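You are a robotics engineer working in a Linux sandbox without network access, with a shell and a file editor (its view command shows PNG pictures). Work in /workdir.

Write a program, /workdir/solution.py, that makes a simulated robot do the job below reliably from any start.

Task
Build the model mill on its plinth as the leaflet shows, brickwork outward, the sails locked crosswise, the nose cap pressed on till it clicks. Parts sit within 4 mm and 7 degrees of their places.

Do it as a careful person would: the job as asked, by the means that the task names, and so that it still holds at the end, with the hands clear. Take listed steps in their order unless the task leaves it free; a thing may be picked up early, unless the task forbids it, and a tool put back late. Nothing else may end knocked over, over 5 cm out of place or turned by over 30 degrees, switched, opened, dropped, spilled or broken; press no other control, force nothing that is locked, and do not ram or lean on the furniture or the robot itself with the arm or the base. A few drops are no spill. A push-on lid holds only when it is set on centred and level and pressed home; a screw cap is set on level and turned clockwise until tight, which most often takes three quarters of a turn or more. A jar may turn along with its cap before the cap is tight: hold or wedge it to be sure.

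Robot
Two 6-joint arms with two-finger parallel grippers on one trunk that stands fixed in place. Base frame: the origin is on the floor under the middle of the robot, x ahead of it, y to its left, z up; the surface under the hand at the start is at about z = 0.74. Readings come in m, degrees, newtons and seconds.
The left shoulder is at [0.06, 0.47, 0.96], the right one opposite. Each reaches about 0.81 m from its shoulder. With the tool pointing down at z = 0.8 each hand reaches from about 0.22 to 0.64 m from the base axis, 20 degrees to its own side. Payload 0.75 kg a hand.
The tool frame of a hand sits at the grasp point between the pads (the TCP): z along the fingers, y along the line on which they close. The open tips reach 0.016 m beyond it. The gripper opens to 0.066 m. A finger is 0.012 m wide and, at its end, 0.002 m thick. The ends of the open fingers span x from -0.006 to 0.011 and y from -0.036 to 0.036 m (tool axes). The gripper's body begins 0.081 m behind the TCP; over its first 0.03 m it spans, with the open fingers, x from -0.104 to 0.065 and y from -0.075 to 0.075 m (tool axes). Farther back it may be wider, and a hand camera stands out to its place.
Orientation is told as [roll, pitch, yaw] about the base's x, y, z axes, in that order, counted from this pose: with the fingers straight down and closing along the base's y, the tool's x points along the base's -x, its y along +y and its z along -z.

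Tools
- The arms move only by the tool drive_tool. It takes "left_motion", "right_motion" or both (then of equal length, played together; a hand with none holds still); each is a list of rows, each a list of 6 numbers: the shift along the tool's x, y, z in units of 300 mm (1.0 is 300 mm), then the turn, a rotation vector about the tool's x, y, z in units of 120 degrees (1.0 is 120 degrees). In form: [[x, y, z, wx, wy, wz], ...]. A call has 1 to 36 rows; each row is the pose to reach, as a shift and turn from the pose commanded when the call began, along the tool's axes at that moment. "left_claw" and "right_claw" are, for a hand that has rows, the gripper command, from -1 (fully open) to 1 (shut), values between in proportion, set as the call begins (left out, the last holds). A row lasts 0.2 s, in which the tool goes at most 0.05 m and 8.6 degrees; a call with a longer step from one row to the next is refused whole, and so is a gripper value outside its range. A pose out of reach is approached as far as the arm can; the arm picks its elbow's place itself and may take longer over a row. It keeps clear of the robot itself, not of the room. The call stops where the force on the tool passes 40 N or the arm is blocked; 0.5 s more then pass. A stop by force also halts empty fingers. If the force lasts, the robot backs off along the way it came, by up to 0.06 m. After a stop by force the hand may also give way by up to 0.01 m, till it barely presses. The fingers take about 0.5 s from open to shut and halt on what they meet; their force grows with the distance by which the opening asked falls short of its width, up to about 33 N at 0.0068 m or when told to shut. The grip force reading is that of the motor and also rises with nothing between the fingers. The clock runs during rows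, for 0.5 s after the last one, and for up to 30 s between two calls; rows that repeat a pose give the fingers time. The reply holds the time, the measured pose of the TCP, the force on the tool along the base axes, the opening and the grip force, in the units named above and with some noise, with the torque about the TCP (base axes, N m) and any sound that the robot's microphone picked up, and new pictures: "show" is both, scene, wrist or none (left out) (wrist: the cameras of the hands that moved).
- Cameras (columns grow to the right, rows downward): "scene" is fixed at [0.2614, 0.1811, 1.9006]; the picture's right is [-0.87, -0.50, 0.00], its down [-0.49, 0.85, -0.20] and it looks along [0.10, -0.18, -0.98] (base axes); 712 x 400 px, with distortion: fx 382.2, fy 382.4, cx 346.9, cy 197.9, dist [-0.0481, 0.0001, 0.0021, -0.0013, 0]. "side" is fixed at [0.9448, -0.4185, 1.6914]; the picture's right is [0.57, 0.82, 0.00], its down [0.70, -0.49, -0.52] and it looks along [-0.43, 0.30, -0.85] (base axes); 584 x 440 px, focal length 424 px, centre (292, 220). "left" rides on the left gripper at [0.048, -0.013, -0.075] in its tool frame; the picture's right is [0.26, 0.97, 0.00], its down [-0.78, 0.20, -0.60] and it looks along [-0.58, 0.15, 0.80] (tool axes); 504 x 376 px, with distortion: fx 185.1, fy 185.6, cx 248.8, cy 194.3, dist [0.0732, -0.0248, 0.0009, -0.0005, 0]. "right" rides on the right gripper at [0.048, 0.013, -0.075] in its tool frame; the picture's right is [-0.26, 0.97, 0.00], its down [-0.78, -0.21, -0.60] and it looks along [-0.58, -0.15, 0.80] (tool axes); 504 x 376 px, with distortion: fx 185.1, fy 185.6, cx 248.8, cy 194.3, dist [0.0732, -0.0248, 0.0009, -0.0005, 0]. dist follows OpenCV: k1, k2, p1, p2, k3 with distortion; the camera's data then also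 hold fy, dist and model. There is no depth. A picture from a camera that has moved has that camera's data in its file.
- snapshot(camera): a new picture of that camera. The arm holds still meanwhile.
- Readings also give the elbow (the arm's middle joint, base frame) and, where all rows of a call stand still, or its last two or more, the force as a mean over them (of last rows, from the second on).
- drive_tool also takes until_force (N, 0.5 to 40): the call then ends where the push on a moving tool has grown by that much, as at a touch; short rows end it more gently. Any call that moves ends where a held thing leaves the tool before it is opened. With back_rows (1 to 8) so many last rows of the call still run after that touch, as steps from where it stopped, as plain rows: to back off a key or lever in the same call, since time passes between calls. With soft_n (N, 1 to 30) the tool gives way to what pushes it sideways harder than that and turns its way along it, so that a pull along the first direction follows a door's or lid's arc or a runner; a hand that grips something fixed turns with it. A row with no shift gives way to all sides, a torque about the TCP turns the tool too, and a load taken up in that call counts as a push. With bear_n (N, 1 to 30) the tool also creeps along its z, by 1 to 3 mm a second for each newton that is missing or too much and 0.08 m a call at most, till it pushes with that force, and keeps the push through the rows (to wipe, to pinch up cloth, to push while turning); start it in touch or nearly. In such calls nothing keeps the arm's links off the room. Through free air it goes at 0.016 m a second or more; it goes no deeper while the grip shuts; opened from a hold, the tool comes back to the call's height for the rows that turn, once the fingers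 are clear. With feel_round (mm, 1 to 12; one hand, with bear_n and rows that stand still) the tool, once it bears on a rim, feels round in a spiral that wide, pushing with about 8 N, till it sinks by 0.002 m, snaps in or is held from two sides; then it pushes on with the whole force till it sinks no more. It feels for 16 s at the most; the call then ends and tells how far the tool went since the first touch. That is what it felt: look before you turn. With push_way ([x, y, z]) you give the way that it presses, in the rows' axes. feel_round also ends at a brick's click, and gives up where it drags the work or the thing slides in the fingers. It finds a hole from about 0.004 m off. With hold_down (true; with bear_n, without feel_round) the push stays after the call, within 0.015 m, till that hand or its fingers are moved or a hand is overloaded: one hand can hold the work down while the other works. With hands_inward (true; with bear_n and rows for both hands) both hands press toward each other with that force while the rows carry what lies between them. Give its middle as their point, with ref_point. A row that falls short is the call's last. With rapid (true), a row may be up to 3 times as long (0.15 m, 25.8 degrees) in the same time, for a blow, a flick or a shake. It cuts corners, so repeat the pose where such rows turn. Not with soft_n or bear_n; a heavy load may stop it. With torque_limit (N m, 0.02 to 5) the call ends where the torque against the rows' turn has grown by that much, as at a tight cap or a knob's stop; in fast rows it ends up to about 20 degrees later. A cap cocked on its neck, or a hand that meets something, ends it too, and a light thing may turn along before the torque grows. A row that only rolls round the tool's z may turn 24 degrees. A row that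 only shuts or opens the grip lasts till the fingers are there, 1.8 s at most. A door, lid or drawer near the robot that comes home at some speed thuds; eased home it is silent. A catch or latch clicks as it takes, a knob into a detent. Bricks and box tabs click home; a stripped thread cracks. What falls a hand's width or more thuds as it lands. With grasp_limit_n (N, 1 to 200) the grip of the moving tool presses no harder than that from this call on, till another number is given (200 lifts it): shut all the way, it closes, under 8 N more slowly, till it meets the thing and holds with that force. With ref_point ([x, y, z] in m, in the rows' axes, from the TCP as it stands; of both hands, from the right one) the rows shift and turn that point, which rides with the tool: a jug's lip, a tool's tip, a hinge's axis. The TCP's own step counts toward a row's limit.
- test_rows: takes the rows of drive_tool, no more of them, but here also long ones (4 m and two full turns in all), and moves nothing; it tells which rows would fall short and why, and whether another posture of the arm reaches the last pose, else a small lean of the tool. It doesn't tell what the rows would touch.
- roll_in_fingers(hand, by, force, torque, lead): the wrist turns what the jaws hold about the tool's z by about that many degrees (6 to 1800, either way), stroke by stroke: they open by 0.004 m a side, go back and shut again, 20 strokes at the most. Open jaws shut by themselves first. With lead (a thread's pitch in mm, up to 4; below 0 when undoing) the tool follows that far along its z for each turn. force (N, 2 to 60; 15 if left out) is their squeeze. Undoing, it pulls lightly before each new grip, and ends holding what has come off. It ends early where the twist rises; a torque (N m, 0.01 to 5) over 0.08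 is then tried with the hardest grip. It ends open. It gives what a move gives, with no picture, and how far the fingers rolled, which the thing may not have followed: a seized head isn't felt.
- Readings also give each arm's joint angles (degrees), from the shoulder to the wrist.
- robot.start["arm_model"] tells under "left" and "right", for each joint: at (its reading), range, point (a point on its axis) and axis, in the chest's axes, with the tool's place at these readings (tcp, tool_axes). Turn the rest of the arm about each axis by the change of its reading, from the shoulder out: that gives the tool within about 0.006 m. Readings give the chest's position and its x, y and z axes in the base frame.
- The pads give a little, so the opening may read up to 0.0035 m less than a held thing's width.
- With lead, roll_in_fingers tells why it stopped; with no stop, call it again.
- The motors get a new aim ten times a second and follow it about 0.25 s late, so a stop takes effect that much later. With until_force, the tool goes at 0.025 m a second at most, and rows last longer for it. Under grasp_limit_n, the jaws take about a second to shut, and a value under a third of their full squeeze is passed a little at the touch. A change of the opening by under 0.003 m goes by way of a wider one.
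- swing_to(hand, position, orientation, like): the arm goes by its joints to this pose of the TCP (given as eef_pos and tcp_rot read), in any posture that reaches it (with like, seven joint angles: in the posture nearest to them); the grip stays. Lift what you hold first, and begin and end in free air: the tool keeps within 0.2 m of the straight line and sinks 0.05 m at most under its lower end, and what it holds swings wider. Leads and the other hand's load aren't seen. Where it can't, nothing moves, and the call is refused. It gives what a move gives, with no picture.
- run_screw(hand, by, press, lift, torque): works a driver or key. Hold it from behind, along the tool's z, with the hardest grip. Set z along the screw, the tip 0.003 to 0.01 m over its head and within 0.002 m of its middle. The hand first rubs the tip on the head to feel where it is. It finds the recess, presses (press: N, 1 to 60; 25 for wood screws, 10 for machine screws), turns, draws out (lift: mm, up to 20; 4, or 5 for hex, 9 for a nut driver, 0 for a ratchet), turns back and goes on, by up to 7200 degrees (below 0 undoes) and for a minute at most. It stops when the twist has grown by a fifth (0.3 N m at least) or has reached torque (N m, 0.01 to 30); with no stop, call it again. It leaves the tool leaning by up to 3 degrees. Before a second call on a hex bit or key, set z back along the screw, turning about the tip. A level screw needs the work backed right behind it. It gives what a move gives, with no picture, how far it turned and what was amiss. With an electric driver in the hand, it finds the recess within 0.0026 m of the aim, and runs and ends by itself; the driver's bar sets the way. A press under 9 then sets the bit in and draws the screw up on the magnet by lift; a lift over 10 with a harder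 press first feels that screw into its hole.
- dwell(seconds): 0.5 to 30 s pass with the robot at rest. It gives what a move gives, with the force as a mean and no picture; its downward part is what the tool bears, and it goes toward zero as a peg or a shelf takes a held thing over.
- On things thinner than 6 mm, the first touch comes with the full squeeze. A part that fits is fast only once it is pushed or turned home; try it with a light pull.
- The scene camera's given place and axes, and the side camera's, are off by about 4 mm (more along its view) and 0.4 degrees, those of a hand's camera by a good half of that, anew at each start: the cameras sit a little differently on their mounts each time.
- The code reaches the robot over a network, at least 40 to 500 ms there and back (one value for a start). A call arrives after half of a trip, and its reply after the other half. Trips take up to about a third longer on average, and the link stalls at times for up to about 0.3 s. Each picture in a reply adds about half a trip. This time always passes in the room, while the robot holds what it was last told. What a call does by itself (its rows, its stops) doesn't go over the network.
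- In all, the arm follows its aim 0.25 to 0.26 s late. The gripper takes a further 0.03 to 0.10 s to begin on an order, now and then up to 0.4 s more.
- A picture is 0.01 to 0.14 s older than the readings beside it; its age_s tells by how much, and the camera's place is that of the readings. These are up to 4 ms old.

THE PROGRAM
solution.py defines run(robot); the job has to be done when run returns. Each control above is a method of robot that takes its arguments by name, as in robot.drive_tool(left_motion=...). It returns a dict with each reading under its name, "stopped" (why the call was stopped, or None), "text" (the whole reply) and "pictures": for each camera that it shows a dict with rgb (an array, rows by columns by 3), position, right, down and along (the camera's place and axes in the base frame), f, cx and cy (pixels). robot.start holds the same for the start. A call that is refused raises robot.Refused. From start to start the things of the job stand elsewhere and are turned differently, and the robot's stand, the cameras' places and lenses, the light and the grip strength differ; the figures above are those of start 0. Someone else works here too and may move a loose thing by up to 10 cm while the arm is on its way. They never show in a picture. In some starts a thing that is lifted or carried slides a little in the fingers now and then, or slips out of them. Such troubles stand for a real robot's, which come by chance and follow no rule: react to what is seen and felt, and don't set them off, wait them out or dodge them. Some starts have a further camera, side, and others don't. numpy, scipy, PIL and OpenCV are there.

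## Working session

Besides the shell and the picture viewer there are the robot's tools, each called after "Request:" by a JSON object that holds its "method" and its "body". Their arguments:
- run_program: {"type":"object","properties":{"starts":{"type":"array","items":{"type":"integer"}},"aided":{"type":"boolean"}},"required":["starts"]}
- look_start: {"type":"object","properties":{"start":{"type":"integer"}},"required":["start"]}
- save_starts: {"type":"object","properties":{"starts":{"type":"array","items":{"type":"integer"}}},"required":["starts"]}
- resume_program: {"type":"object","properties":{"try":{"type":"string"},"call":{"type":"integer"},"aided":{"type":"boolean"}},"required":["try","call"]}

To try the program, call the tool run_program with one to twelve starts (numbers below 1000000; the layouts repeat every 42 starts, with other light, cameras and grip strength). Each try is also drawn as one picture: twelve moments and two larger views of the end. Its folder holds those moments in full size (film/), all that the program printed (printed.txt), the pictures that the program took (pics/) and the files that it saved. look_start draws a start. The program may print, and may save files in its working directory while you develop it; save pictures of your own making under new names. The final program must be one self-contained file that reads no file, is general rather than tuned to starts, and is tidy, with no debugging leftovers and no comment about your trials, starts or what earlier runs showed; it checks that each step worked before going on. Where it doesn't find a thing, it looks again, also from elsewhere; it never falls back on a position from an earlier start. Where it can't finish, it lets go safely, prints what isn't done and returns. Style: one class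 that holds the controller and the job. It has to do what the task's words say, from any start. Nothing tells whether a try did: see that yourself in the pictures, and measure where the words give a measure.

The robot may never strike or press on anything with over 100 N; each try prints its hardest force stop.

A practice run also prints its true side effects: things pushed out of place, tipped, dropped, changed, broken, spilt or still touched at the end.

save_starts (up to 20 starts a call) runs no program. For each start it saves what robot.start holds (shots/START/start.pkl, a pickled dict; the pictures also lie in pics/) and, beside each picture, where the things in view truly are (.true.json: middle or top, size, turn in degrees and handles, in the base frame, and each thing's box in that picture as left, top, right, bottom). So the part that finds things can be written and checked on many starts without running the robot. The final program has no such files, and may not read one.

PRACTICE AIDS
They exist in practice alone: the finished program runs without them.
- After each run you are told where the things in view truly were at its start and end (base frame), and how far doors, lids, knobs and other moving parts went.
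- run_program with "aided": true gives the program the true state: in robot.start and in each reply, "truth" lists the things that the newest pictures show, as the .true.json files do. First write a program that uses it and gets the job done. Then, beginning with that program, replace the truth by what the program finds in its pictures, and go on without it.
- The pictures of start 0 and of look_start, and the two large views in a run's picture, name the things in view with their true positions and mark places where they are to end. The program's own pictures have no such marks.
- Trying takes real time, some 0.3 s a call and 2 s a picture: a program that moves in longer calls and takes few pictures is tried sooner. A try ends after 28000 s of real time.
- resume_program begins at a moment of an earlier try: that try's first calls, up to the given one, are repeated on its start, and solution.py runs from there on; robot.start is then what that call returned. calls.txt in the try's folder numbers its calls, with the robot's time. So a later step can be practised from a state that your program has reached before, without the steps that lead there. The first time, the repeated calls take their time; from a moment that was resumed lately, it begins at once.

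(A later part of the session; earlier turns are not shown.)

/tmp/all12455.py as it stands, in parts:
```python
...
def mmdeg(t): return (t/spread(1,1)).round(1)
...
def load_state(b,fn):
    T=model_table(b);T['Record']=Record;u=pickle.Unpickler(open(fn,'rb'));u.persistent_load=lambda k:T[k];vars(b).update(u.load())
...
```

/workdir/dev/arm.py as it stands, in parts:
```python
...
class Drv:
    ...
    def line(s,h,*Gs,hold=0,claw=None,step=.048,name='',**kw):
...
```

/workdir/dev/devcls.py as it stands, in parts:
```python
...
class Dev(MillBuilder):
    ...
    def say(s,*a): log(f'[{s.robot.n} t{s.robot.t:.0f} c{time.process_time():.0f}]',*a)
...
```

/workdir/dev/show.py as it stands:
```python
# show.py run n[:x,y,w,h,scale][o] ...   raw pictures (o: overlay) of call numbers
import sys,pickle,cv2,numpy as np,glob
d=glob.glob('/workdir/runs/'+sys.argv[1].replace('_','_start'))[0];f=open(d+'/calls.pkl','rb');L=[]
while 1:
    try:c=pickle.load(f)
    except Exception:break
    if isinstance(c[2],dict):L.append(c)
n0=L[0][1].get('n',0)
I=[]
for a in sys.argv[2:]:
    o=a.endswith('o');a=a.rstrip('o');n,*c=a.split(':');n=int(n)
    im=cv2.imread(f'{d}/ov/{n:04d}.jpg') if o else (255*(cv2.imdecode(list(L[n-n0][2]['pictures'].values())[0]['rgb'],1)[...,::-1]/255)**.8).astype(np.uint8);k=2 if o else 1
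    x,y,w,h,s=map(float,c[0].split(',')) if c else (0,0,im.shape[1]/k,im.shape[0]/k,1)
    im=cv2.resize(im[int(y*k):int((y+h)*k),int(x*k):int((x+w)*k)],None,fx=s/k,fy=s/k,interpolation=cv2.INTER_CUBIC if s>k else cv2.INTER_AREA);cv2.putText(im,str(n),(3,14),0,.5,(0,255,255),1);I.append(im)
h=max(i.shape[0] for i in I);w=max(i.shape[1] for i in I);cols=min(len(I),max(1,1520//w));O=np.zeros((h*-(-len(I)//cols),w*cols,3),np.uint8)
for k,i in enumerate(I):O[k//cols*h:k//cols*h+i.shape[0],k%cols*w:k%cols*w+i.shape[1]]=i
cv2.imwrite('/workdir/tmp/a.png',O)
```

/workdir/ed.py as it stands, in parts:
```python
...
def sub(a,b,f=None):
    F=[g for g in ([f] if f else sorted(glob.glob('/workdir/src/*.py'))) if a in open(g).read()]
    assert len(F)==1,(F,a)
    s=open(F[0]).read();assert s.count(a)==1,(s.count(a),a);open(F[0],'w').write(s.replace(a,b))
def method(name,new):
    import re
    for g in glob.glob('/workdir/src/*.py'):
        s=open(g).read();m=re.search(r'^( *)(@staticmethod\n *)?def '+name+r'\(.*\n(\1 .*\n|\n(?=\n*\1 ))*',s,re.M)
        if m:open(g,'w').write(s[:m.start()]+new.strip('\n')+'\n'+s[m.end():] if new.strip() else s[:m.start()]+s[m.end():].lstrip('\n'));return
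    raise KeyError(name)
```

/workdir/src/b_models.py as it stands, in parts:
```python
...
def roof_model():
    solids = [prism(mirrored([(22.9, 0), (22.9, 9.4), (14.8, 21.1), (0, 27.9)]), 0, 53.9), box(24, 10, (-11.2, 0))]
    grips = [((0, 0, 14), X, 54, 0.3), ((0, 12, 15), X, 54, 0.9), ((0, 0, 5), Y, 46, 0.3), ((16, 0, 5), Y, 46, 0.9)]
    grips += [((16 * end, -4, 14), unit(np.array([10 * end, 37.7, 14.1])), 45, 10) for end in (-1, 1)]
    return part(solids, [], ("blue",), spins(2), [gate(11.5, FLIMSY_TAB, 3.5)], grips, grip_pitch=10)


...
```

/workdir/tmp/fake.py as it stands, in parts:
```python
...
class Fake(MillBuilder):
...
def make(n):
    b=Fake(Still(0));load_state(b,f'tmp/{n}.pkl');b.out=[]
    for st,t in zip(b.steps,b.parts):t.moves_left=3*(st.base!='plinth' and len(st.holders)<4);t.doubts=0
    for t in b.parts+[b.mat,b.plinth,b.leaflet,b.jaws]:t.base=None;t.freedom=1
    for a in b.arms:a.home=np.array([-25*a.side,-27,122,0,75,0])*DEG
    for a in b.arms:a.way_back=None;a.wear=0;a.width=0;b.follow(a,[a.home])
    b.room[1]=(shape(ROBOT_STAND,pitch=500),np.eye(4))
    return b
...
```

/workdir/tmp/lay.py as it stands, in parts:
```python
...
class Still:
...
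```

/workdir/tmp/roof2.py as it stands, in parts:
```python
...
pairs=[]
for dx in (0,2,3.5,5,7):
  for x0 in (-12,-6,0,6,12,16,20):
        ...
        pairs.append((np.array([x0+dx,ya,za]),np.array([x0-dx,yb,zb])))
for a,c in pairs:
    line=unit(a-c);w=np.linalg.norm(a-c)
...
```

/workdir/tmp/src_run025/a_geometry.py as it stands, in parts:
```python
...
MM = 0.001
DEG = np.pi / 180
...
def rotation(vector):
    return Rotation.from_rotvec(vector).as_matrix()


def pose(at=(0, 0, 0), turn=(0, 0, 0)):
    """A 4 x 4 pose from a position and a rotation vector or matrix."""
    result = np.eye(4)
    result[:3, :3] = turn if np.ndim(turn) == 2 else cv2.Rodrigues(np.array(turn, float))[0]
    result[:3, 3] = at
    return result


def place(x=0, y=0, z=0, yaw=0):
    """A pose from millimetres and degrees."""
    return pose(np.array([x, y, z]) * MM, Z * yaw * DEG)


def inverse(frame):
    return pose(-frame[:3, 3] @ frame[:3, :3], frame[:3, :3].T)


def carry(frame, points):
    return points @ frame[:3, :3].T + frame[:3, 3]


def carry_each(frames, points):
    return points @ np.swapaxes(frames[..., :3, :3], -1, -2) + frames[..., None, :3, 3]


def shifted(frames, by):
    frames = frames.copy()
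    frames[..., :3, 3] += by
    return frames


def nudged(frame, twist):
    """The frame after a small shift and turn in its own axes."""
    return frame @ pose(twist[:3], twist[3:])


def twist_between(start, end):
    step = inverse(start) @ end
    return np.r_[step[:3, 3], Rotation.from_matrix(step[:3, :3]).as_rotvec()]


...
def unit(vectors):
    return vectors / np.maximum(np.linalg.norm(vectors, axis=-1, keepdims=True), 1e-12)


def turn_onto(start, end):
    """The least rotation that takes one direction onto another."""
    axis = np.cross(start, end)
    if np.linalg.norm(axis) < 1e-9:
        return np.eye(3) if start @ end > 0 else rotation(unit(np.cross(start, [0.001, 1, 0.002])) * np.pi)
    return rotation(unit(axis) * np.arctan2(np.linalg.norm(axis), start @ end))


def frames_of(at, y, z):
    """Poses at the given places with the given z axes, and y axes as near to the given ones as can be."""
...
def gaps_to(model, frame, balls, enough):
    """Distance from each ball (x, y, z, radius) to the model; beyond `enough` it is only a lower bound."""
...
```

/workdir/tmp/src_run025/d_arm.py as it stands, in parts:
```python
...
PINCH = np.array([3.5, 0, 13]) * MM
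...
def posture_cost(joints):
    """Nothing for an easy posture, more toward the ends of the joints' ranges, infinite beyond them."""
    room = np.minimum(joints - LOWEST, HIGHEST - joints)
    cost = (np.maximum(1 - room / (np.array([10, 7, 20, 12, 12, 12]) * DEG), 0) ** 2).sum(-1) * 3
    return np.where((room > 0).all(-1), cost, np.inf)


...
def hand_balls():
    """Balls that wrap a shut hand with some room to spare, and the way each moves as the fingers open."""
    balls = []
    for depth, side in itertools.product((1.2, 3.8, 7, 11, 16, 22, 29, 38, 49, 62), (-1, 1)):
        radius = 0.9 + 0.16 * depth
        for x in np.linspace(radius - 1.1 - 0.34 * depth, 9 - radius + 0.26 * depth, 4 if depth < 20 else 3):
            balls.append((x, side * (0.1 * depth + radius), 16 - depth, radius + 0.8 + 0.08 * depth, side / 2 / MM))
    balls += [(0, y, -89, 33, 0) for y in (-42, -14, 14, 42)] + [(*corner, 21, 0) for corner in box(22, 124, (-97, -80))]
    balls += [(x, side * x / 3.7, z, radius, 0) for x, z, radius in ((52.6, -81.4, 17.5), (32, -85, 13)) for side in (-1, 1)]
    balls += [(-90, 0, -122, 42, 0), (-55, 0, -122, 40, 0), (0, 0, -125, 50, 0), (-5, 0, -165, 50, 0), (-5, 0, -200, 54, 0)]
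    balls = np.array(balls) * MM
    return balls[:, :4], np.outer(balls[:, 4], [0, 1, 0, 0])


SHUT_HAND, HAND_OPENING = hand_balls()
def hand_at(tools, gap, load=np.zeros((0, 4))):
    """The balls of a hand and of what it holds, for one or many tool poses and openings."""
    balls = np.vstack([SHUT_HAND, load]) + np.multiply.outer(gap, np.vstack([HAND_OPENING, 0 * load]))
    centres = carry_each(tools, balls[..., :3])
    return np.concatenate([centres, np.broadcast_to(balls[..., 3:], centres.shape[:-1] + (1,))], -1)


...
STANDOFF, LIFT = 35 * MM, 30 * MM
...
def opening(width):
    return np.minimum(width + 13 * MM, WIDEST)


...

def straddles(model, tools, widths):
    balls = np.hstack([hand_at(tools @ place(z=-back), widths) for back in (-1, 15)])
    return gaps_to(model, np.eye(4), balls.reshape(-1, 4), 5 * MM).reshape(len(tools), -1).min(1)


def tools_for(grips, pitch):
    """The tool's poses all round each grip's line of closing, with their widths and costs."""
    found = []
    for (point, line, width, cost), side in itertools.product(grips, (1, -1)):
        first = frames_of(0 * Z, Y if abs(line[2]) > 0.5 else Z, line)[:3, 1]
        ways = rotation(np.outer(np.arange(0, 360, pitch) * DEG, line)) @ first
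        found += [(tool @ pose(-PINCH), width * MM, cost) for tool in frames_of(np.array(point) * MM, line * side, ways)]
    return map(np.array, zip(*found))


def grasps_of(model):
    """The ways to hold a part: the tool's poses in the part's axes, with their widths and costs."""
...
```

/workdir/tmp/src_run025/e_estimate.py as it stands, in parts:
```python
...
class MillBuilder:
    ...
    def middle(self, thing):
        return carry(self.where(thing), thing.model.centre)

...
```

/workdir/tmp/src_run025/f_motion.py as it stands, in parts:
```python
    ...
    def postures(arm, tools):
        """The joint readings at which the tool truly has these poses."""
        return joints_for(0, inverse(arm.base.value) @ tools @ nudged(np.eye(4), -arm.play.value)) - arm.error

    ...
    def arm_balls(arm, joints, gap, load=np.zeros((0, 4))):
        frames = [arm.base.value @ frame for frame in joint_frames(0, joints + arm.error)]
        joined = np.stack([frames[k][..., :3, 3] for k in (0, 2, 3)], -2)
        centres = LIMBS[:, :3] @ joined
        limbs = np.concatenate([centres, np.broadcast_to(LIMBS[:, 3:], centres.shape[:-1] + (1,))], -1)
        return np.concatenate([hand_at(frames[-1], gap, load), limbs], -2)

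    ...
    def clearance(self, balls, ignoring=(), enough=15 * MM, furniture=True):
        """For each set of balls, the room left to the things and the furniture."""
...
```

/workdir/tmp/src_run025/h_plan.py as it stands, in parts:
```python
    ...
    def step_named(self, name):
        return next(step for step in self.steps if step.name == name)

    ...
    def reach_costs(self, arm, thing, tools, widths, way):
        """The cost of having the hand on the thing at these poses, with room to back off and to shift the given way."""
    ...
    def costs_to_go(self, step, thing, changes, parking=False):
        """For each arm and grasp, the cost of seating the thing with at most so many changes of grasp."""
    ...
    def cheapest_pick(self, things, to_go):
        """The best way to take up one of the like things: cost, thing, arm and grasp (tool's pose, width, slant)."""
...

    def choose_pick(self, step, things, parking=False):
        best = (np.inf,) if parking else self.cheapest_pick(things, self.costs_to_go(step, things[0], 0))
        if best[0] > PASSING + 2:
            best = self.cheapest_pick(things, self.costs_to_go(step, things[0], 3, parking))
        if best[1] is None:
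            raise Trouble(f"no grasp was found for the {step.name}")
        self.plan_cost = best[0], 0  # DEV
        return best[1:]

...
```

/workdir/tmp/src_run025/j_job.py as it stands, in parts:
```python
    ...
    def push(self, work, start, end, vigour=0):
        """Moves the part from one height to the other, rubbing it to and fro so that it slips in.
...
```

```bash
cd /workdir && python3 - <<'E'
s=open('tmp/roof2.py').read()
a=s.index('for dx in');c=s.index('for a,c in pairs')
s=s[:a]+'''for dx in (0,3.5,7,10,13):
  for x0 in (0,6,12,16,20):
    for (ya,za),(yb,zb) in (((14.8,21.1),(-22.9,0)),((17,18),(-22.9,0)),((22.9,9.4),(-22.9,0)),((22.9,5),(-22.9,5)),((22.9,9.4),(-22.9,4)),((20,13.5),(-22.9,0))):
        pairs.append((np.array([x0+dx,ya,za]),np.array([x0-dx,yb,zb])))
'''+s[c:]
open('tmp/roof2.py','w').write(s)
E
(python3 tmp/roof2.py sv37 fantail > tmp/o1 2>&1 & python3 tmp/roof2.py sv36 fantail > tmp/o2 2>&1; wait); cat tmp/o1; echo; head -12 tmp/o2; cat dev/exp_fan.py; ls dev; python3 dev/show.py 026_163 128:100,60,320,280,2o 139:100,60,320,280,2o
```

```text
6.3 left [27.  20.  13.5] [ 13.  -22.9   0. ] w 47.1 room 3.9 [ 0.63 -0.32 -0.71] [ 6.3 40.3  inf  inf]
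23.4 left [27 17 18] [ 13.  -22.9   0. ] w 46.0 room 3.6 [ 0.54 -0.41 -0.73] [23.4 29.8 39.1  inf]
32.7 left [23.5 14.8 21.1] [ 16.5 -22.9   0. ] w 43.8 room 4.7 [ 0.52 -0.42 -0.74] [32.7 42.   inf  inf]
34.1 left [19.5 14.8 21.1] [ 12.5 -22.9   0. ] w 43.8 room 4.7 [ 0.56 -0.41 -0.72] [34.1  inf  inf  inf]
39.9 left [19.5 17.  18. ] [ 12.5 -22.9   0. ] w 44.3 room 4.3 [ 0.64 -0.32 -0.7 ] [39.9  inf  inf  inf]
42.9 left [33.  22.9  9.4] [  7.  -22.9   4. ] w 52.9 room 2.4 [ 0.64 -0.32 -0.7 ] [42.9  inf  inf  inf]
44.5 left [23.5 17.  18. ] [ 16.5 -22.9   0. ] w 44.3 room 4.3 [ 0.6  -0.33 -0.73] [44.5  inf  inf  inf]
46.6 left [15.5 17.  18. ] [  8.5 -22.9   0. ] w 44.3 room 4.3 [ 0.67 -0.31 -0.67] [46.6  inf  inf  inf]
47.4 left [30.  20.  13.5] [ 10.  -22.9   0. ] w 49.2 room 3.1 [ 0.62 -0.38 -0.68] [47.4 47.8  inf  inf]
48.5 left [15.5 14.8 21.1] [  8.5 -22.9   0. ] w 43.8 room 4.7 [ 0.56 -0.41 -0.72] [48.5  inf  inf  inf]
49.7 left [23.  20.  13.5] [  9.  -22.9   0. ] w 47.1 room 2.9 [ 0.67 -0.31 -0.68] [49.7  inf  inf  inf]
49.9 left [30 17 18] [ 10.  -22.9   0. ] w 48.1 room 3.1 [ 0.52 -0.47 -0.72] [49.9 51.6  inf  inf]

0.0 left [23.5 14.8 21.1] [ 16.5 -22.9   0. ] w 43.8 room 4.7 [ 0.38 -0.2  -0.91] [0.  0.1 0.1 0.1]
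0.0 left [19.5 14.8 21.1] [ 12.5 -22.9   0. ] w 43.8 room 4.7 [ 0.38 -0.2  -0.91] [0.  0.1 0.3 0.5]
0.0 left [23 17 18] [  9.  -22.9   0. ] w 46.0 room 3.5 [ 0.4 -0.2 -0.9] [0.  0.1 0.1 0.2]
0.0 left [27 17 18] [ 13.  -22.9   0. ] w 46.0 room 3.6 [ 0.4 -0.2 -0.9] [0.  0.1 0.1 0.2]
0.0 left [26 17 18] [  6.  -22.9   0. ] w 48.1 room 3.1 [ 0.36 -0.24 -0.9 ] [0.  0.2 0.5 0.6]
0.1 left [19 17 18] [  5.  -22.9   0. ] w 46.0 room 3.5 [ 0.4 -0.2 -0.9] [0.1 0.1 0.1 0.1]
0.1 left [27.  14.8 21.1] [ 13.  -22.9   0. ] w 45.4 room 3.9 [ 0.34 -0.25 -0.91] [0.1 0.1 0.1 0.2]
0.1 left [23.  14.8 21.1] [  9.  -22.9   0. ] w 45.4 room 3.5 [ 0.34 -0.25 -0.91] [0.1 0.1 0.1 0.1]
0.1 left [22 17 18] [  2.  -22.9   0. ] w 48.1 room 2.4 [ 0.38 -0.27 -0.89] [0.1 0.1 0.1 0.4]
0.1 left [16 17 18] [ -4.  -22.9   0. ] w 48.1 room 1.8 [ 0.38 -0.27 -0.89] [0.1 0.1 0.1 0.5]
0.1 left [19.  14.8 21.1] [  5.  -22.9   0. ] w 45.4 room 3.5 [ 0.37 -0.28 -0.89] [0.1 0.1 0.1 0.1]
0.1 left [13.  14.8 21.1] [ -1.  -22.9   0. ] w 45.4 room 3.5 [ 0.37 -0.28 -0.89] [0.1 0.1 0.1 0.1]
class Fan(Dev):
    def close_on(s,arm,t,tool,w,sq=200):
        first=s.in_holder(t)
        if first:sq=s.sq
        super().close_on(arm,t,tool,w,sq);s.say('  closed',f'{arm.gap*1e3:.1f}','sq',sq,vec(mmdeg(twist_between(t.value@tool@pose(PINCH),arm.tool@pose(PINCH)))));s.snapshot(arm.camera)
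        if first and not s.failures:
            p=carry(arm.tool,np.array([.03,0,-.04]))
            if s.look_on(s.other(arm),p,lambda w:8*(w[:,2]-.25)**2+3*(w@arm.tool[:3,2])**2,.03):s.snapshot(s.other(arm).camera);s.say('  sidepic')
    def rub(s,arm,*a,**k):
        super().rub(arm,*a,**k);s.say('  gap',f'{arm.gap*1e3:.1f}')
    def take_stock(s,arm,sl):
        s.set_gap(arm,0,grasp_limit_n=200);super().take_stock(arm,sl)
    def job(s):
        s.sq=(8,200)[int(s.robot.start['left_eef_pos'][0]*1e4)%2]
        s.attempt(s.survey,3);save_state(s,'state0000.pkl')
        st=s.step_named('fantail');t=s.parts[s.steps.index(st)]
        s.attempt(lambda:s.park(s.arms[0].load or s.arms[1].load or s.pick_up(st,parking=True)),3)
        with s.with_mill_before(st):s.attempt(lambda:s.fetch(st),3)
def run(robot):
    b=Fan(Rec(robot));guarded(b,b.job)
__pycache__
a_old.py
arm.py
ba.py
ba0.py
c.py
c_old.py
calls.py
devcls.py
dims.json
dims.py
dump.py
ends.py
exp_fan.py
exp_first.py
exp_full.py
exp_half.py
exp_noise.py
exp_survey.py
exp_tab.py
expl.py
fing.py
gates.py
harness.py
kin.py
lg.sh
m.py
off.py
rubsim.py
show.py
st.sh
stat.py
state0095.pkl
txt.py
z.py
```

View /workdir/tmp/a.png

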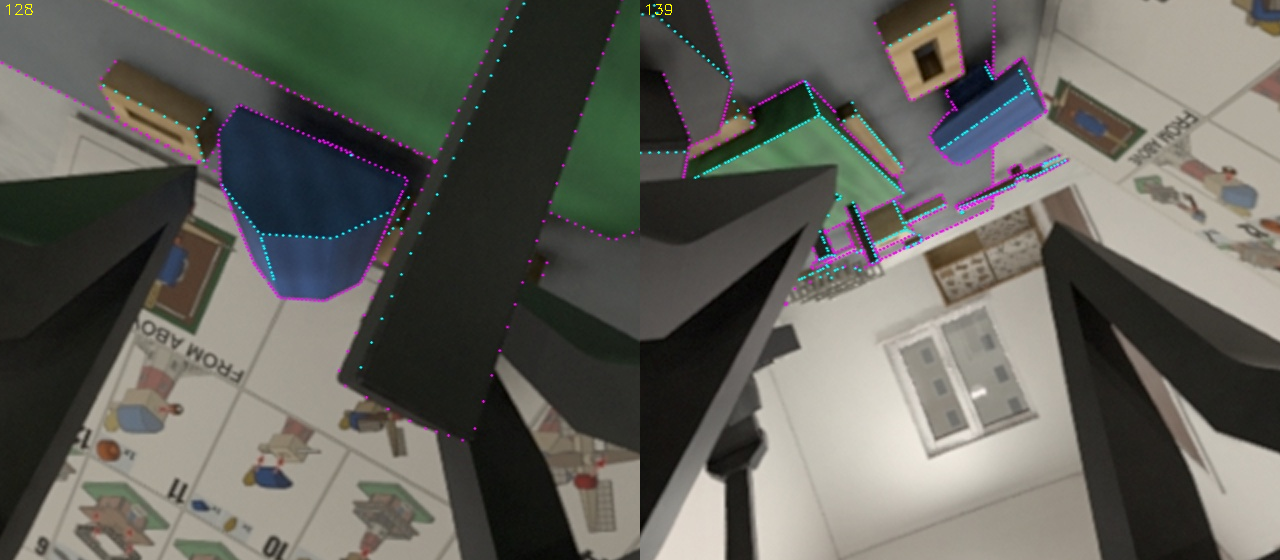

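```bash
cd /workdir && grep -n "def gaps_to" -A16 src/a_geometry.py && grep -n "def nudged" -A6 src/a_geometry.py && grep -n "^def pose" -A8 src/a_geometry.py && grep -n "^def inverse" -A5 src/a_geometry.py && grep -n "moves_left\|TABLE_AREA" src/*.py && grep -n "def come_to_rest" -A22 src/a_geometry.py && grep -n "def ground" -A10 src/*.py && grep -n "def put" -A10 src/*.py
```

```text
230:def gaps_to(model, frame, balls, enough):
231-    """Distance from each ball (x, y, z, radius) to the model; beyond `enough` it is only a lower bound."""
232-    points = carry(inverse(frame), balls[:, :3])
233-    gaps = np.linalg.norm(points - np.clip(points, model.low, model.high), axis=1) - balls[:, 3]
234-    near = np.nonzero(gaps < enough)[0]
235-    points, radii, least = points[near], balls[near, 3], np.full(len(near), enough)
236-    for planes, (low, high) in zip(model.planes, model.bounds) if len(near) else ():
237-        rough = np.linalg.norm(points - np.clip(points, low, high), axis=1)
238-        close = np.nonzero(rough - radii < least)[0]
239-        exact = (points[close] @ planes[:, :3].T + planes[:, 3]).max(1)
240-        exact = np.where(rough[close] > 0, np.maximum(exact, rough[close]), exact)
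241-        least[close] = np.minimum(least[close], exact - radii[close])
242-    gaps[near] = least
243-    return gaps
244-
245-
246-def resting_turns(model, likenesses):
60:def nudged(frame, twist):
61-    """The frame after a small shift and turn in its own axes."""
62-    return frame @ pose(twist[:3], twist[3:])
63-
64-
65-def twist_between(start, end):
66-    step = inverse(start) @ end
29:def pose(at=(0, 0, 0), turn=(0, 0, 0)):
30-    """A 4 x 4 pose from a position and a rotation vector or matrix."""
31-    result = np.eye(4)
32-    result[:3, :3] = turn if np.ndim(turn) == 2 else cv2.Rodrigues(np.array(turn, float))[0]
33-    result[:3, 3] = at
34-    return result
35-
36-
37-def place(x=0, y=0, z=0, yaw=0):
42:def inverse(frame):
43-    return pose(-frame[:3, 3] @ frame[:3, :3], frame[:3, :3].T)
44-
45-
46-def carry(frame, points):
47-    return points @ frame[:3, :3].T + frame[:3, 3]
src/b_models.py:7:TABLE_AREA = (-0.205, 0.33), (-0.57, 0.59)
src/e_estimate.py:33:            thing.moves_left = 3 * (step.base != "plinth" and len(step.holders) < 4)
src/g_search.py:91:        spots = carry(self.mat.value, level_grid(*TABLE_AREA, pitch))
src/i_handling.py:220:            if thing.known and thing.moves_left and self.steps.index(later) > self.steps.index(step):
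src/i_handling.py:222:                    thing.moves_left = 0
src/i_handling.py:224:                    thing.moves_left -= 1
259:def come_to_rest(model, frame, ground):
260-    """The pose that the model would sink and tip into; `ground` gives the heights under points."""
261-    for most in (0.3, 0.3, 0.2, 0.1, 0.03):
262-        points, balance = carry(frame, np.vstack([model.corners, model.skin])), carry(frame, model.balance)
263-        lifts = (ground(points) - points[:, 2] - most * SLOPES @ (points - balance).T).max(1)
264-        best = np.argmin(lifts + 0.2 * MM * most * np.abs(SLOPES).sum(1))
265-        frame = pose(balance + Z * lifts[best], most * SLOPES[best, [1, 0, 2]] * [1, -1, 0]) @ shifted(frame, -balance)
266-    return frame
267-
268-
269-def centred_at(model, spots, turns):
270-    """Poses that put the model's centre on each spot in each turn."""
271-    return np.reshape([pose(spot - turn @ model.centre, turn) for spot in spots for turn in turns], (-1, 4, 4))
272-
273-
274-def top_of(model, frame, points, ceiling):
275-    """The height of the model over each point's place, leaving out what hangs above the ceiling."""
276-    planes = model.planes @ inverse(frame)
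277-    slopes = np.where(np.abs(planes[..., 2]) < 1e-6, 1e-6, planes[..., 2])
278-    heights = -(np.tensordot(points[:, :2], planes[..., :2], (1, 2)) + planes[..., 3]) / slopes
279-    top, bottom = np.where(slopes > 0, heights, np.inf).min(2), np.where(slopes < 0, heights, -np.inf).max(2)
280-    return np.where(np.minimum(top, ceiling) > bottom, top, -np.inf).max(1)
281-
src/g_search.py:41:    def ground(self, points, but, ceiling=np.inf):
src/g_search.py-42-        """The height of the table, or of what is on it, at the places of the points."""
src/g_search.py-43-        heights = np.full(len(points), self.mat.value[2, 3] - MAT_THICKNESS)
src/g_search.py-44-        for thing in self.things():
src/g_search.py-45-            if thing not in (but, self.leaflet) and not thing.holder:
src/g_search.py-46-                near = np.linalg.norm((points - self.middle(thing))[:, :2], axis=1) < thing.model.radius
src/g_search.py-47-                if near.any():
src/g_search.py-48-                    heights[near] = np.maximum(heights[near], top_of(thing.model, thing.value, points[near], ceiling))
src/g_search.py-49-        return heights
src/g_search.py-50-
src/g_search.py-51-    def relief(self, thing, spot, reach):
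src/e_estimate.py:149:    def put(self, thing, frame, deviations):
src/e_estimate.py-150-        """Starts the estimate of a thing afresh."""
src/e_estimate.py-151-        thing.holder, thing.known, thing.doubts, thing.freedom = None, True, 0, 1
src/e_estimate.py-152-        self.redefine(thing, frame, 0 * self.rates(thing))
src/e_estimate.py-153-        self.unsettle(thing, deviations)
src/e_estimate.py-154-
src/e_estimate.py-155-    def hand_to(self, thing, arm):
src/e_estimate.py-156-        """From now on the thing goes with that hand, or with none."""
src/e_estimate.py-157-        frame, rates = self.where(thing), self.rates(thing)
src/e_estimate.py-158-        if arm:
src/e_estimate.py-159-            frame = inverse(arm.tool) @ frame
```

```bash
cd /workdir && python3 - <<'E'
from ed import *
sub('''    grips += [((16 * end, -4, 14), unit(np.array([10 * end, 37.7, 14.1])), 45, 10) for end in (-1, 1)]
''','''    grips += [((x, -3.5, 9.7), rotation(X * 30 * DEG) @ Y, 43.4, 7 + abs(x) / 13) for x in (0, -13, 13)]
''')
sub('''        first = frames_of(0 * Z, Y if abs(line[2]) > 0.5 else Z, line)[:3, 1]
''','''        first = frames_of(0 * Z, Y if line[2] else Z, line)[:3, 1]
''')
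method('straddles','''
def room_to(model, tools, gaps):
    """The room between a part and the hand at each of these poses in the part's axes."""
    return gaps_to(model, np.eye(4), hand_at(tools, gaps).reshape(-1, 4), 5 * MM).reshape(len(tools), -1).min(1)


def straddles(model, tools, widths):
    return np.min([room_to(model, tools @ place(z=-back), widths) for back in (-1, 15)], 0)
''')
open('src/d_arm.py','a').write('''

def shoves(model, up, tools, random):
    """Level pushes on a part, in its axes, drawn by chance for hands that are turned as given: the tool's pose before each,
    its shift, and the part's poses after a somewhat shorter, the very and a somewhat longer push."""
    ways = unit(np.cross(up, random.normal(size=(len(tools), 3))))
    offsets, lengths = random.uniform((-0.8, 8 * MM), (0.8, 45 * MM), (len(tools), 2)).T[..., None]
    tools = shifted(tools, (np.cross(up, ways) * offsets - 1.5 * ways) * model.radius)
    for _ in range(25):
        tools = shifted(tools, ways * np.minimum(room_to(model, tools, opening(0)), 20 * MM)[:, None])
    yields = np.vstack([np.c_[turn_onto(up, Z)[:2], np.zeros((2, 3))], np.r_[np.cross(model.balance, up), up] / (0.4 * model.radius)])
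    probes, stages = [nudged(np.eye(4), -0.2 * MM * twist) for twist in (np.zeros(6), *yields)], [np.eye(4)]
    for share in np.linspace(0, 1.2, 19)[1:]:
        hands = np.linalg.inv(stages[-1]) @ shifted(tools, ways * lengths * share)
        room, *others = (room_to(model, probe @ hands, opening(0)) for probe in probes)
        slopes = (others - room) / (0.2 * MM)
        twists = (np.maximum(-room - MM, 0) * slopes / ((slopes ** 2).sum(0) + 0.05)).T @ yields
        stages.append(stages[-1] @ [nudged(np.eye(4), twist) for twist in twists])
    return shifted(tools, -6 * MM * ways), ways * (lengths + 6 * MM), np.stack(stages[-7::3], 1)
''')
sub('''    def choose_pick(self''','''    def cheapest_nudge(self, thing, to_go):
        """The push with the fingertips after which a part is best to take, if any helps: arm, tool's pose and its shift."""
        model, frame, grasps, best = thing.model, thing.value, grasps_of(thing.model), (45, None)
        holds, corners = model.likenesses[:, None] @ grasps.tools, np.vstack([model.corners, model.skin])
        turned_tools = np.array([pose(model.balance - turn @ PINCH, turn) for turn in Rotation.random(3000, self.random).as_matrix()])
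        for arm in self.arms:
            order = np.argsort(self.reach_costs(arm, thing, frame @ turned_tools, 0, 0 * Z))
            tools, shifts, outcomes = shoves(model, frame[2, :3], turned_tools[order[:40].repeat(12)], self.random)
            costs = self.reach_costs(arm, thing, frame @ tools, 0, shifts @ frame[:3, :3].T)
            costs += 99 * (self.clearance(np.insert(carry_each(frame @ outcomes, corners), 3, 0, -1), [thing]).min(1) < -3 * MM)
            for k in np.argsort(costs)[:100]:
                if costs[k] < best[0]:
                    taking = [self.reach_costs(taker, thing, frame @ outcomes[k, :, None, None] @ holds, grasps.widths, Z * LIFT) + more
                              for taker, more in zip(self.arms, to_go + grasps.costs + grasps.extras[0])]
                    cost = costs[k] + np.minimum(np.min(taking, (0, 2, 3)), 50).mean() + np.linalg.norm(shifts[k]) / (20 * MM)
                    best = min(best, (cost, (arm, tools[k], shifts[k])), key=lambda choice: choice[0])
                    if best[0] == cost: self.nudge_plan = cost, costs[k], np.min(taking, (0, 2, 3)), outcomes[k]  # DEV
        return best[1]

    def choose_pick(self''')
E
cat > tmp/nud.py <<'E'
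import sys;sys.path.insert(0,'/workdir/tmp')
from fake import *
n=sys.argv[1];name=sys.argv[2]
if n[0]=='s':b=make(n)
else:b=Fake(Still(0));load_state(b,n);b.out=[]
st=b.step_named(name);t=b.parts[b.steps.index(st)]
for nm in sys.argv[3:]:b.parts[b.steps.index(b.step_named(nm))].known=False
b.failures=0
tg=b.costs_to_go(st,t,3,parking=True);print('pick',b.cheapest_pick([t],tg)[0])
for k in range(3):
    t0=time.time();r=b.cheapest_nudge(t,tg)
    if r:print(r[0].name,'at',carry(t.value@r[1],PINCH)*1e3-b.middle(t)*1e3,'dir',(t.value@r[1])[:3,2].round(2),'shift',(t.value[:3,:3]@r[2]*1e3).round(),b.nudge_plan[:3],mmdeg(twist_between(np.eye(4),b.nudge_plan[3][1])))
    print(round(time.time()-t0,1))
E
ls runs/026_start163/state* | tr '\n' ' '; (python3 tmp/nud.py sv37 roof fantail > tmp/o1 2>&1 & (python3 tmp/nud.py runs/026_start163/state0139.pkl roof; python3 tmp/nud.py runs/026_start162/state0846.pkl roof) > tmp/o2 2>&1; wait); cat tmp/o1 tmp/o2
```

```text
runs/026_start163/state0077.pkl runs/026_start163/state0088.pkl runs/026_start163/state0134.pkl runs/026_start163/state0139.pkl runs/026_start163/state0178.pkl runs/026_start163/state0206.pkl runs/026_start163/state0219.pkl runs/026_start163/state0265.pkl runs/026_start163/state0277.pkl runs/026_start163/state0323.pkl runs/026_start163/state0341.pkl runs/026_start163/state0375.pkl runs/026_start163/state0391.pkl runs/026_start163/state0414.pkl runs/026_start163/state0431.pkl runs/026_start163/state0452.pkl runs/026_start163/state0488.pkl runs/026_start163/state0508.pkl runs/026_start163/state0513.pkl runs/026_start163/state0553.pkl runs/026_start163/state0576.pkl runs/026_start163/state0590.pkl runs/026_start163/state0612.pkl runs/026_start163/state0625.pkl runs/026_start163/state0646.pkl runs/026_start163/state0663.pkl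 runs/026_start163/state0689.pkl runs/026_start163/state0708.pkl runs/026_start163/state0725.pkl runs/026_start163/state0741.pkl runs/026_start163/state0764.pkl runs/026_start163/state0781.pkl runs/026_start163/state0804.pkl runs/026_start163/state0865.pkl runs/026_start163/state0893.pkl runs/026_start163/state0897.pkl runs/026_start163/state0901.pkl runs/026_start163/state0906.pkl runs/026_start163/state0911.pkl runs/026_start163/state0917.pkl runs/026_start163/state0921.pkl runs/026_start163/state0925.pkl runs/026_start163/state0931.pkl runs/026_start163/state0935.pkl pick inf
3.2
4.3
4.2
pick inf
4.0
4.0
4.4
pick inf
3.8
4.6
3.8
```

```bash
cd /workdir && cat > tmp/nud2.py <<'E'
exec(open('tmp/nud.py').read().split('for k in range(3)')[0])
m=t.model;g=grasps_of(m);holds=m.likenesses[:,None]@g.tools;frame=t.value;print('togo',tg.min(),np.isfinite(tg).mean(),[(c,(g.costs==c).sum()) for c in set(g.costs)])
c0=carry(frame,m.balance)
for dx,dy in ((0,0),(0,15),(0,30),(0,45),(0,-15),(0,-30),(-15,0),(15,0),(15,15),(0,70),(0,100)):
    o=[]
    for yaw in range(-90,90,15):
        F=pose(c0+np.array([dx,dy,0])*MM,Z*yaw*DEG)@pose(-c0)@frame
        o.append(min((b.reach_costs(a,t,F@holds,g.widths,Z*LIFT)+g.costs+g.extras[0]).min() for a in b.arms))
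    print(dx,dy,np.round(o))
TT=np.array([pose(m.balance - turn @ PINCH, turn) for turn in Rotation.random(3000, b.random).as_matrix()])
for arm in b.arms:
    c=b.reach_costs(arm,t,frame@TT,0,0*Z);order=np.argsort(c);print(arm.name,np.isfinite(c).sum(),c[order[:40:4]].round(1))
    tools, shifts, outcomes = shoves(m, frame[2, :3], TT[order[:40].repeat(12)], b.random)
    costs = b.reach_costs(arm, t, frame @ tools, 0, shifts @ frame[:3, :3].T);print(np.isfinite(costs).sum())
    for k in np.argsort(costs)[:6]:
        if np.isfinite(costs[k]):print(costs[k].round(1),((carry(frame@tools[k],PINCH)-c0)*1e3).round(),(frame[:3,:3]@shifts[k]*1e3).round(),mmdeg(twist_between(np.eye(4),outcomes[k,1])))
E
(python3 tmp/nud2.py sv37 roof fantail > tmp/o1 2>&1 & (python3 tmp/nud2.py runs/026_start162/state0846.pkl roof) > tmp/o2 2>&1; wait); cat tmp/o1 tmp/o2
```

```text
pick inf
togo 9.33598081742317 1.0 [(np.float64(0.3), np.int64(144)), (np.float64(0.9), np.int64(144)), (np.float64(8.0), np.int64(80)), (np.float64(7.0), np.int64(38))]
0 0 [inf inf inf inf inf inf inf inf inf inf  5. inf]
0 15 [inf inf inf inf inf inf inf inf inf inf  4. inf]
0 30 [inf inf inf inf inf inf inf inf 24. inf inf  6.]
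0 45 [54. inf inf inf inf inf inf 35.  3. 42. 34.  7.]
0 -15 [inf inf inf inf inf inf inf inf inf  6. inf inf]
0 -30 [inf 39. inf inf inf inf inf inf inf inf inf inf]
-15 0 [inf inf inf inf inf inf inf inf inf  4.  3. inf]
15 0 [inf inf inf inf inf inf inf inf inf inf inf inf]
15 15 [inf inf inf inf inf inf inf inf inf inf  6. inf]
0 70 [13. 11.  2.  4.  3. inf inf 42.  1.  4.  3.  5.]
0 100 [ 6. 39. 11.  3.  1.  5.  9. 11.  2.  1.  1.  1.]
left 0 [inf inf inf inf inf inf inf inf inf inf]
0
right 0 [inf inf inf inf inf inf inf inf inf inf]
0
pick inf
togo 9.129378233714693 1.0 [(np.float64(0.3), np.int64(144)), (np.float64(0.9), np.int64(144)), (np.float64(8.0), np.int64(80)), (np.float64(7.0), np.int64(38))]
0 0 [inf inf inf inf inf inf inf inf inf inf inf inf]
0 15 [inf inf inf 13. inf inf inf inf inf inf inf inf]
0 30 [inf inf inf 10. inf inf inf inf inf  4. inf inf]
0 45 [inf inf inf  9.  9. inf inf inf inf  1. 33. inf]
0 -15 [inf inf inf inf inf inf inf inf inf inf inf inf]
0 -30 [inf inf inf inf inf inf inf inf inf inf inf inf]
-15 0 [inf inf inf inf inf inf inf inf inf inf inf inf]
15 0 [inf inf inf inf inf inf inf inf inf inf inf inf]
15 15 [inf inf inf inf inf inf inf inf inf inf inf inf]
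0 70 [23.  4.  5.  8.  7.  8. inf 12. 10.  1.  1.  3.]
0 100 [1. 1. 1. 1. 7. 7. 7. 8. 8. 0. 0. 0.]
left 0 [inf inf inf inf inf inf inf inf inf inf]
0
right 0 [inf inf inf inf inf inf inf inf inf inf]
0
```

```bash
cd /workdir && cat > tmp/nud3.py <<'E'
exec(open('tmp/nud.py').read().split('tg=')[0])
m=t.model;frame=t.value;c0=carry(frame,m.balance)
R=Rotation.random(150000,1).as_matrix();R=R[(R[:,2,2]<0)&(R[:,0,2]>-.2)]
print(len(SHUT_HAND));cam=[i for i,x in enumerate(SHUT_HAND) if x[3] in(17.5*MM,13*MM) or abs(x[3]-.0175)<1e-6 or abs(x[3]-.013)<1e-6];print(SHUT_HAND[cam]*1e3)
for arm in b.arms:
  phantom=[i for i in cam if SHUT_HAND[i,1]*(1 if arm.name=='left' else -1)>0]
  for off in ((0,0,0),(20,0,0),(-20,0,0),(20,28,0),(-20,28,0),(20,-28,0),(-20,-28,0),(32,15,0),(32,-15,0),(-32,15,0),(-32,-15,0)):
    T=np.tile(np.eye(4),(len(R),1,1));T[:,:3,:3]=R;T[:,:3,3]=c0+np.array(off)*MM-R@PINCH
    P=b.postures(arm,T);ok=np.isfinite(posture_cost(P));P=P[ok];T=T[ok];o=[]
    if not ok.any():print(arm.name,off,0);continue
    for gap in (0,13,60):
        B=b.arm_balls(arm,P,gap*MM);G=b.clearance(B[...,None,:],[t],5*MM)
        G2=np.delete(G,phantom,1);o.append(((G.min(1)>-.0009).sum(),(G2.min(1)>-.0009).sum()))
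    print(arm.name,off,ok.sum(),np.array(o).tolist())
    if off in((0,0,0),(20,0,0)):
        f=G2.min(1)>-.0009;y=T[f][:,:3,1];y=y*np.sign(y[:,1:2]);print('   az/tilt',sorted(zip((np.arctan2(y[:,1],y[:,0])/DEG).round().astype(int).tolist(),(np.arcsin(y[:,2])/DEG).round().astype(int).tolist()))[::max(1,f.sum()//25)])
E
(python3 tmp/nud3.py sv37 roof fantail > tmp/o1 2>&1 & (python3 tmp/nud3.py runs/026_start162/state0846.pkl roof) > tmp/o2 2>&1; wait); cat tmp/o1 tmp/o2
```

```text
91
[[ 52.6    -14.2162 -81.4     17.5   ]
 [ 52.6     14.2162 -81.4     17.5   ]
 [ 32.      -8.6486 -85.      13.    ]
 [ 32.       8.6486 -85.      13.    ]]
left (0, 0, 0) 748 [[8, 8], [8, 8], [0, 0]]
   az/tilt []
left (20, 0, 0) 0
left (-20, 0, 0) 3432 [[6, 21], [23, 23], [46, 46]]
left (20, 28, 0) 845 [[6, 11], [6, 11], [3, 6]]
left (-20, 28, 0) 6391 [[285, 346], [264, 315], [71, 71]]
left (20, -28, 0) 0
left (-20, -28, 0) 392 [[0, 0], [0, 0], [0, 0]]
left (32, 15, 0) 0
left (32, -15, 0) 0
left (-32, 15, 0) 6656 [[85, 127], [136, 152], [103, 104]]
left (-32, -15, 0) 3393 [[0, 0], [51, 51], [97, 97]]
right (0, 0, 0) 0
right (20, 0, 0) 0
right (-20, 0, 0) 0
right (20, 28, 0) 0
right (-20, 28, 0) 0
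right (20, -28, 0) 0
right (-20, -28, 0) 2671 [[30, 30], [43, 43], [30, 30]]
right (32, 15, 0) 0
right (32, -15, 0) 0
right (-32, 15, 0) 0
right (-32, -15, 0) 2905 [[18, 18], [35, 35], [17, 17]]
91
[[ 52.6    -14.2162 -81.4     17.5   ]
 [ 52.6     14.2162 -81.4     17.5   ]
 [ 32.      -8.6486 -85.      13.    ]
 [ 32.       8.6486 -85.      13.    ]]
left (0, 0, 0) 10151 [[32, 70], [32, 70], [3, 4]]
   az/tilt [(159, -30), (164, -32), (164, -32), (164, -29)]
left (20, 0, 0) 7345 [[39, 86], [39, 86], [9, 9]]
   az/tilt [(46, -31), (48, -36), (50, -29), (52, -23), (53, -26), (55, -29), (57, -29), (57, -24), (58, -28)]
left (-20, 0, 0) 12713 [[29, 55], [29, 55], [0, 4]]
left (20, 28, 0) 10172 [[622, 735], [614, 727], [145, 150]]
left (-20, 28, 0) 15291 [[727, 784], [630, 668], [31, 61]]
left (20, -28, 0) 4454 [[0, 0], [0, 0], [0, 0]]
left (-20, -28, 0) 9916 [[0, 0], [0, 0], [0, 0]]
left (32, 15, 0) 7181 [[281, 360], [276, 355], [96, 99]]
left (32, -15, 0) 4147 [[11, 22], [11, 22], [7, 7]]
left (-32, 15, 0) 15559 [[82, 91], [71, 78], [6, 10]]
left (-32, -15, 0) 12681 [[0, 0], [0, 0], [0, 0]]
right (0, 0, 0) 0
right (20, 0, 0) 0
right (-20, 0, 0) 1300 [[0, 0], [0, 0], [0, 0]]
right (20, 28, 0) 0
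right (-20, 28, 0) 0
right (20, -28, 0) 0
right (-20, -28, 0) 4635 [[15, 16], [13, 16], [0, 0]]
right (32, 15, 0) 0
right (32, -15, 0) 0
right (-32, 15, 0) 870 [[0, 0], [0, 0], [0, 0]]
right (-32, -15, 0) 4553 [[0, 0], [0, 0], [0, 0]]
```

```bash
cd /workdir && python3 - <<'E'
from ed import *
method('shoves','''
def shoved(model, up, tools, shifts):
    """Where a part slides to, in its own axes, if the hand goes by each shift or a little less or more; it yields as little as it can."""
    turn = np.r_[np.cross(model.balance, up), up] / (0.4 * model.radius)
    yields = np.vstack([np.c_[turn_onto(up, Z)[:2], np.zeros((2, 3))], turn])
    probes, stages = [nudged(np.eye(4), -0.2 * MM * twist) for twist in (np.zeros(6), *yields)], [np.eye(4)]
    for share in np.linspace(0, 1.1, 23)[1:]:
        hands = np.linalg.inv(stages[-1]) @ shifted(tools, shifts * share)
        room, *others = (room_to(model, probe @ hands, opening(0)) for probe in probes)
        slopes = (others - room) / (0.2 * MM)
        twists = (np.maximum(-room - MM, 0) * slopes / ((slopes ** 2).sum(0) + 0.05)).T @ yields
        stages.append(stages[-1] @ [nudged(np.eye(4), twist) for twist in twists])
    return np.stack(stages[-5::2], 1)
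''')
method('cheapest_nudge','''
    def possible_nudges(self, arm, thing):
        """Level pushes with the fingertips, drawn by chance: their costs, and the tool's poses and shifts in the part's axes."""
        model, frame, noise = thing.model, thing.value, self.random.normal(size=(4, 30000, 3))
        tips = carry(frame, self.random.choice(model.skin, 30000)) + 6 * MM * noise[0]
        tools = inverse(frame) @ frames_of(tips, noise[1], unit(tips - arm.shoulder) - Z + 0.35 * noise[2]) @ pose(-PINCH)
        shifts = unit(np.cross(frame[2, :3], noise[3])) * self.random.uniform(15, 60, (30000, 1)) * MM
        rooms = np.array([room_to(model, shifted(tools, unit(shifts) * way), opening(0)) for way in (0, 10 * MM)])
        tools, shifts = (rows[(rooms[0] > 2.5 * MM) & (rooms[1] < -MM)] for rows in (tools, shifts))
        costs = self.reach_costs(arm, thing, frame @ tools, 0, shifts @ frame[:3, :3].T)
        order = np.argsort(costs)[:min(np.isfinite(costs).sum(), 200)]
        return costs[order], tools[order], shifts[order]

    def cheapest_nudge(self, thing, to_go):
        """The push after which a part is best to take, if any helps: arm, tool's pose and shift."""
        model, frame, grasps, best = thing.model, thing.value, grasps_of(thing.model), (50, None)
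        holds = model.likenesses[:, None] @ grasps.tools
        for arm in self.arms:
            costs, tools, shifts = self.possible_nudges(arm, thing)
            self.say("  nudges", arm.name, len(costs))  # DEV
            outcomes = frame @ shoved(model, frame[2, :3], tools, shifts) if len(costs) else []
            for cost, tool, shift, frames in zip(costs, tools, shifts, outcomes):
                if cost < best[0] and self.clearance(np.insert(carry_each(frames, model.skin), 3, 0, -1), [thing]).min() > -3 * MM:
                    taking = [self.reach_costs(taker, thing, frames[:, None, None] @ holds, grasps.widths, Z * LIFT) + more
                              for taker, more in zip(self.arms, to_go + grasps.costs + grasps.extras[0])]
                    cost += np.minimum(np.min(taking, (0, 2, 3)), 50).mean() + np.linalg.norm(shift) / (20 * MM)
                    best = min(best, (cost, (arm, tool, shift)), key=lambda choice: choice[0])
                    if best[0] == cost: self.nudge_plan = cost, 0, np.min(taking, (0, 2, 3)), inverse(frame) @ frames[1]  # DEV
        return best[1]
''')
sub('''        return np.concatenate([hand_at(frames[-1], gap, load), limbs], -2)''','''        other_camera = np.nonzero((SHUT_HAND[:, 0] > 30 * MM) & (SHUT_HAND[:, 1] * arm.camera.value[1, 3] < 0))[0]
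        return np.concatenate([np.delete(hand_at(frames[-1], gap, load), other_camera, -2), limbs], -2)''')
sub('''"""Balls that wrap a shut hand with some room to spare, and''','''"""Balls that wrap either shut hand with some room to spare, and''')
E
sed -i 's/^b.failures=0/b.failures=0;b.say=print/' tmp/nud.py
(python3 tmp/nud.py sv37 roof fantail > tmp/o1 2>&1 & (python3 tmp/nud.py runs/026_start163/state0139.pkl roof; python3 tmp/nud.py runs/026_start162/state0846.pkl roof) > tmp/o2 2>&1; wait); cat tmp/o1 tmp/o2; grep -n "skin" src/a_geometry.py
```

```text
pick inf
  nudges left 0
  nudges right 0
4.0
  nudges left 0
  nudges right 0
4.3
  nudges left 0
  nudges right 0
4.1
pick inf
  nudges left 0
  nudges right 0
4.3
  nudges left 0
  nudges right 0
3.9
  nudges left 0
  nudges right 0
4.2
pick inf
  nudges left 1
  nudges right 0
4.6
  nudges left 0
  nudges right 0
3.8
  nudges left 0
  nudges right 0
3.5
179:def skin_of(triangles, pitch):
223:                  solids=[solid * MM for solid in solids], skin=skin_of(triangles, max(6 * MM, (ConvexHull(solid_corners).area / 200) ** 0.5)),
262:        points, balance = carry(frame, np.vstack([model.corners, model.skin])), carry(frame, model.balance)
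```

```bash
cd /workdir && cat > tmp/nud4.py <<'E'
exec(open('tmp/nud.py').read().split('tg=')[0])
self=b;thing=t
for arm in b.arms:
        model, frame, noise = thing.model, thing.value, self.random.normal(size=(4, 30000, 3))
        tips = carry(frame, self.random.choice(model.skin, 30000)) + 6 * MM * noise[0]
        tools = inverse(frame) @ frames_of(tips, noise[1], unit(tips - arm.shoulder) - .3*Z + 0.25 * noise[2]) @ pose(-PINCH)
        P=b.postures(arm,frame@tools);ik=np.isfinite(posture_cost(P));print('ik',ik.sum())
        if not ik.any():continue
        print((frame@tools)[ik][:,:3,2].mean(0),(frame@tools)[ik][:,:3,2].std(0),unit(tips-arm.shoulder).mean(0))
        tools=tools[ik];P=P[ik]
        cl=b.clearance(b.arm_balls(arm,P,13*MM),[t]);print('clear',(cl>-.001).sum(),(cl>-.0035).sum())
        c=b.reach_costs(arm,t,frame@tools,0,0*Z);f=np.isfinite(c);print('reach',f.sum(),(frame@tools)[f][:,:3,2].mean(0),(frame@tools)[f][:,:3,2].std(0))
        r=room_to(model,tools,13*MM);print('room',((r>.0025)&f).sum(),((r>.0)&f).sum())
        print(((carry_each(frame@tools[f&(r>0)],PINCH[None])[:,0]-b.middle(t))*1e3).round()[:12].tolist())
E
(python3 tmp/nud4.py sv37 roof fantail > tmp/o1 2>&1 & (python3 tmp/nud4.py runs/026_start162/state0846.pkl roof) > tmp/o2 2>&1; wait); cat tmp/o1 tmp/o2
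```

```text
ik 4643
[ 0.6648 -0.5075 -0.4668] [0.1522 0.1808 0.1635] [ 0.7747 -0.583  -0.2432]
clear 203 330
reach 235 [ 0.5641 -0.4482 -0.6641] [0.1158 0.1418 0.0793]
room 20 51
[[-7.0, -7.0, 29.0], [4.0, 16.0, 23.0], [3.0, 21.0, 19.0], [-13.0, 11.0, 20.0], [-34.0, 11.0, 17.0], [-3.0, 23.0, 14.0], [11.0, 10.0, 26.0], [-25.0, -26.0, 27.0], [-20.0, 22.0, 18.0], [-36.0, 10.0, 16.0], [3.0, 27.0, 17.0], [-4.0, -1.0, 30.0]]
ik 1103
[ 0.6617  0.5368 -0.4592] [0.1355 0.1561 0.1425] [ 0.7536  0.6128 -0.2366]
clear 39 62
reach 36 [ 0.5876  0.5029 -0.6002] [0.1135 0.1442 0.089 ]
room 8 19
[[-28.0, -17.0, 24.0], [-27.0, -4.0, 21.0], [-31.0, 1.0, 31.0], [-17.0, -7.0, 30.0], [-16.0, -4.0, 30.0], [-35.0, -1.0, 15.0], [-19.0, -10.0, 25.0], [-27.0, -3.0, 31.0], [-3.0, -15.0, 29.0], [-31.0, 9.0, 23.0], [-36.0, -2.0, 23.0], [-14.0, -18.0, 22.0]]
ik 14805
[ 0.6478 -0.488  -0.4745] [0.1852 0.219  0.1867] [ 0.768  -0.5833 -0.2631]
clear 82 123
reach 118 [ 0.312  -0.6825 -0.6262] [0.1137 0.1277 0.1245]
room 12 18
[[-9.0, -4.0, 31.0], [11.0, 39.0, 9.0], [34.0, -4.0, 25.0], [-13.0, 33.0, 21.0], [-10.0, 43.0, 6.0], [6.0, 12.0, 28.0], [-6.0, 47.0, 10.0], [-13.0, 29.0, 22.0], [29.0, 14.0, 18.0], [33.0, -1.0, 22.0], [10.0, 32.0, 15.0], [-13.0, 13.0, 32.0]]
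ik 1547
[ 0.6096  0.579  -0.4657] [0.1576 0.1616 0.1592] [ 0.7069  0.6638 -0.2423]
clear 2 3
reach 3 [ 0.3646  0.7319 -0.5748] [0.0161 0.0127 0.0245]
room 2 3
[[2.0, -42.0, 4.0], [-2.0, -20.0, 25.0], [5.0, -35.0, 6.0]]
```

```bash
cd /workdir && python3 - <<'E'
s=open('tmp/roof2.py').read()
a=s.index('for dx in');c=s.index('for a,c in pairs')
s=s[:a]+'''for dx in eval(sys.argv.pop()):
  for xa in (15,20,25,28):
    for (ya,za),(yb,zb) in (((22.9,9.4),(-22.9,0)),((22.9,5),(-22.9,5)),((22.9,8),(-22.9,8)),((22.9,9.4),(-22.9,4)),((22,13.5),(-22.9,0)),((22,13.5),(-22.9,4)),((21,16),(-22.9,2))):
        pairs.append((np.array([xa,ya,za]),np.array([xa-2*dx,yb,zb])));pairs.append(tuple(p*[-1,1,1] for p in pairs[-1]))
'''+s[c:]
open('tmp/roof2.py','w').write(s)
E
(python3 tmp/roof2.py sv37 fantail "(5,7,9)"> tmp/o1 2>&1 & python3 tmp/roof2.py sv37 fantail "(11,13,16)" > tmp/o2 2>&1; wait); head -14 tmp/o1; echo; head -14 tmp/o2
```

```text
  <module> 5 for nm in sys.argv[2:]:b.parts[b.steps.index(b.step_named(nm))].known=False
  step_named 1705 return next(step for step in self.steps if step.name == name)
StopIteration 

  <module> 5 for nm in sys.argv[2:]:b.parts[b.steps.index(b.step_named(nm))].known=False
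  step_named 1705 return next(step for step in self.steps if step.name == name)
StopIteration 
```

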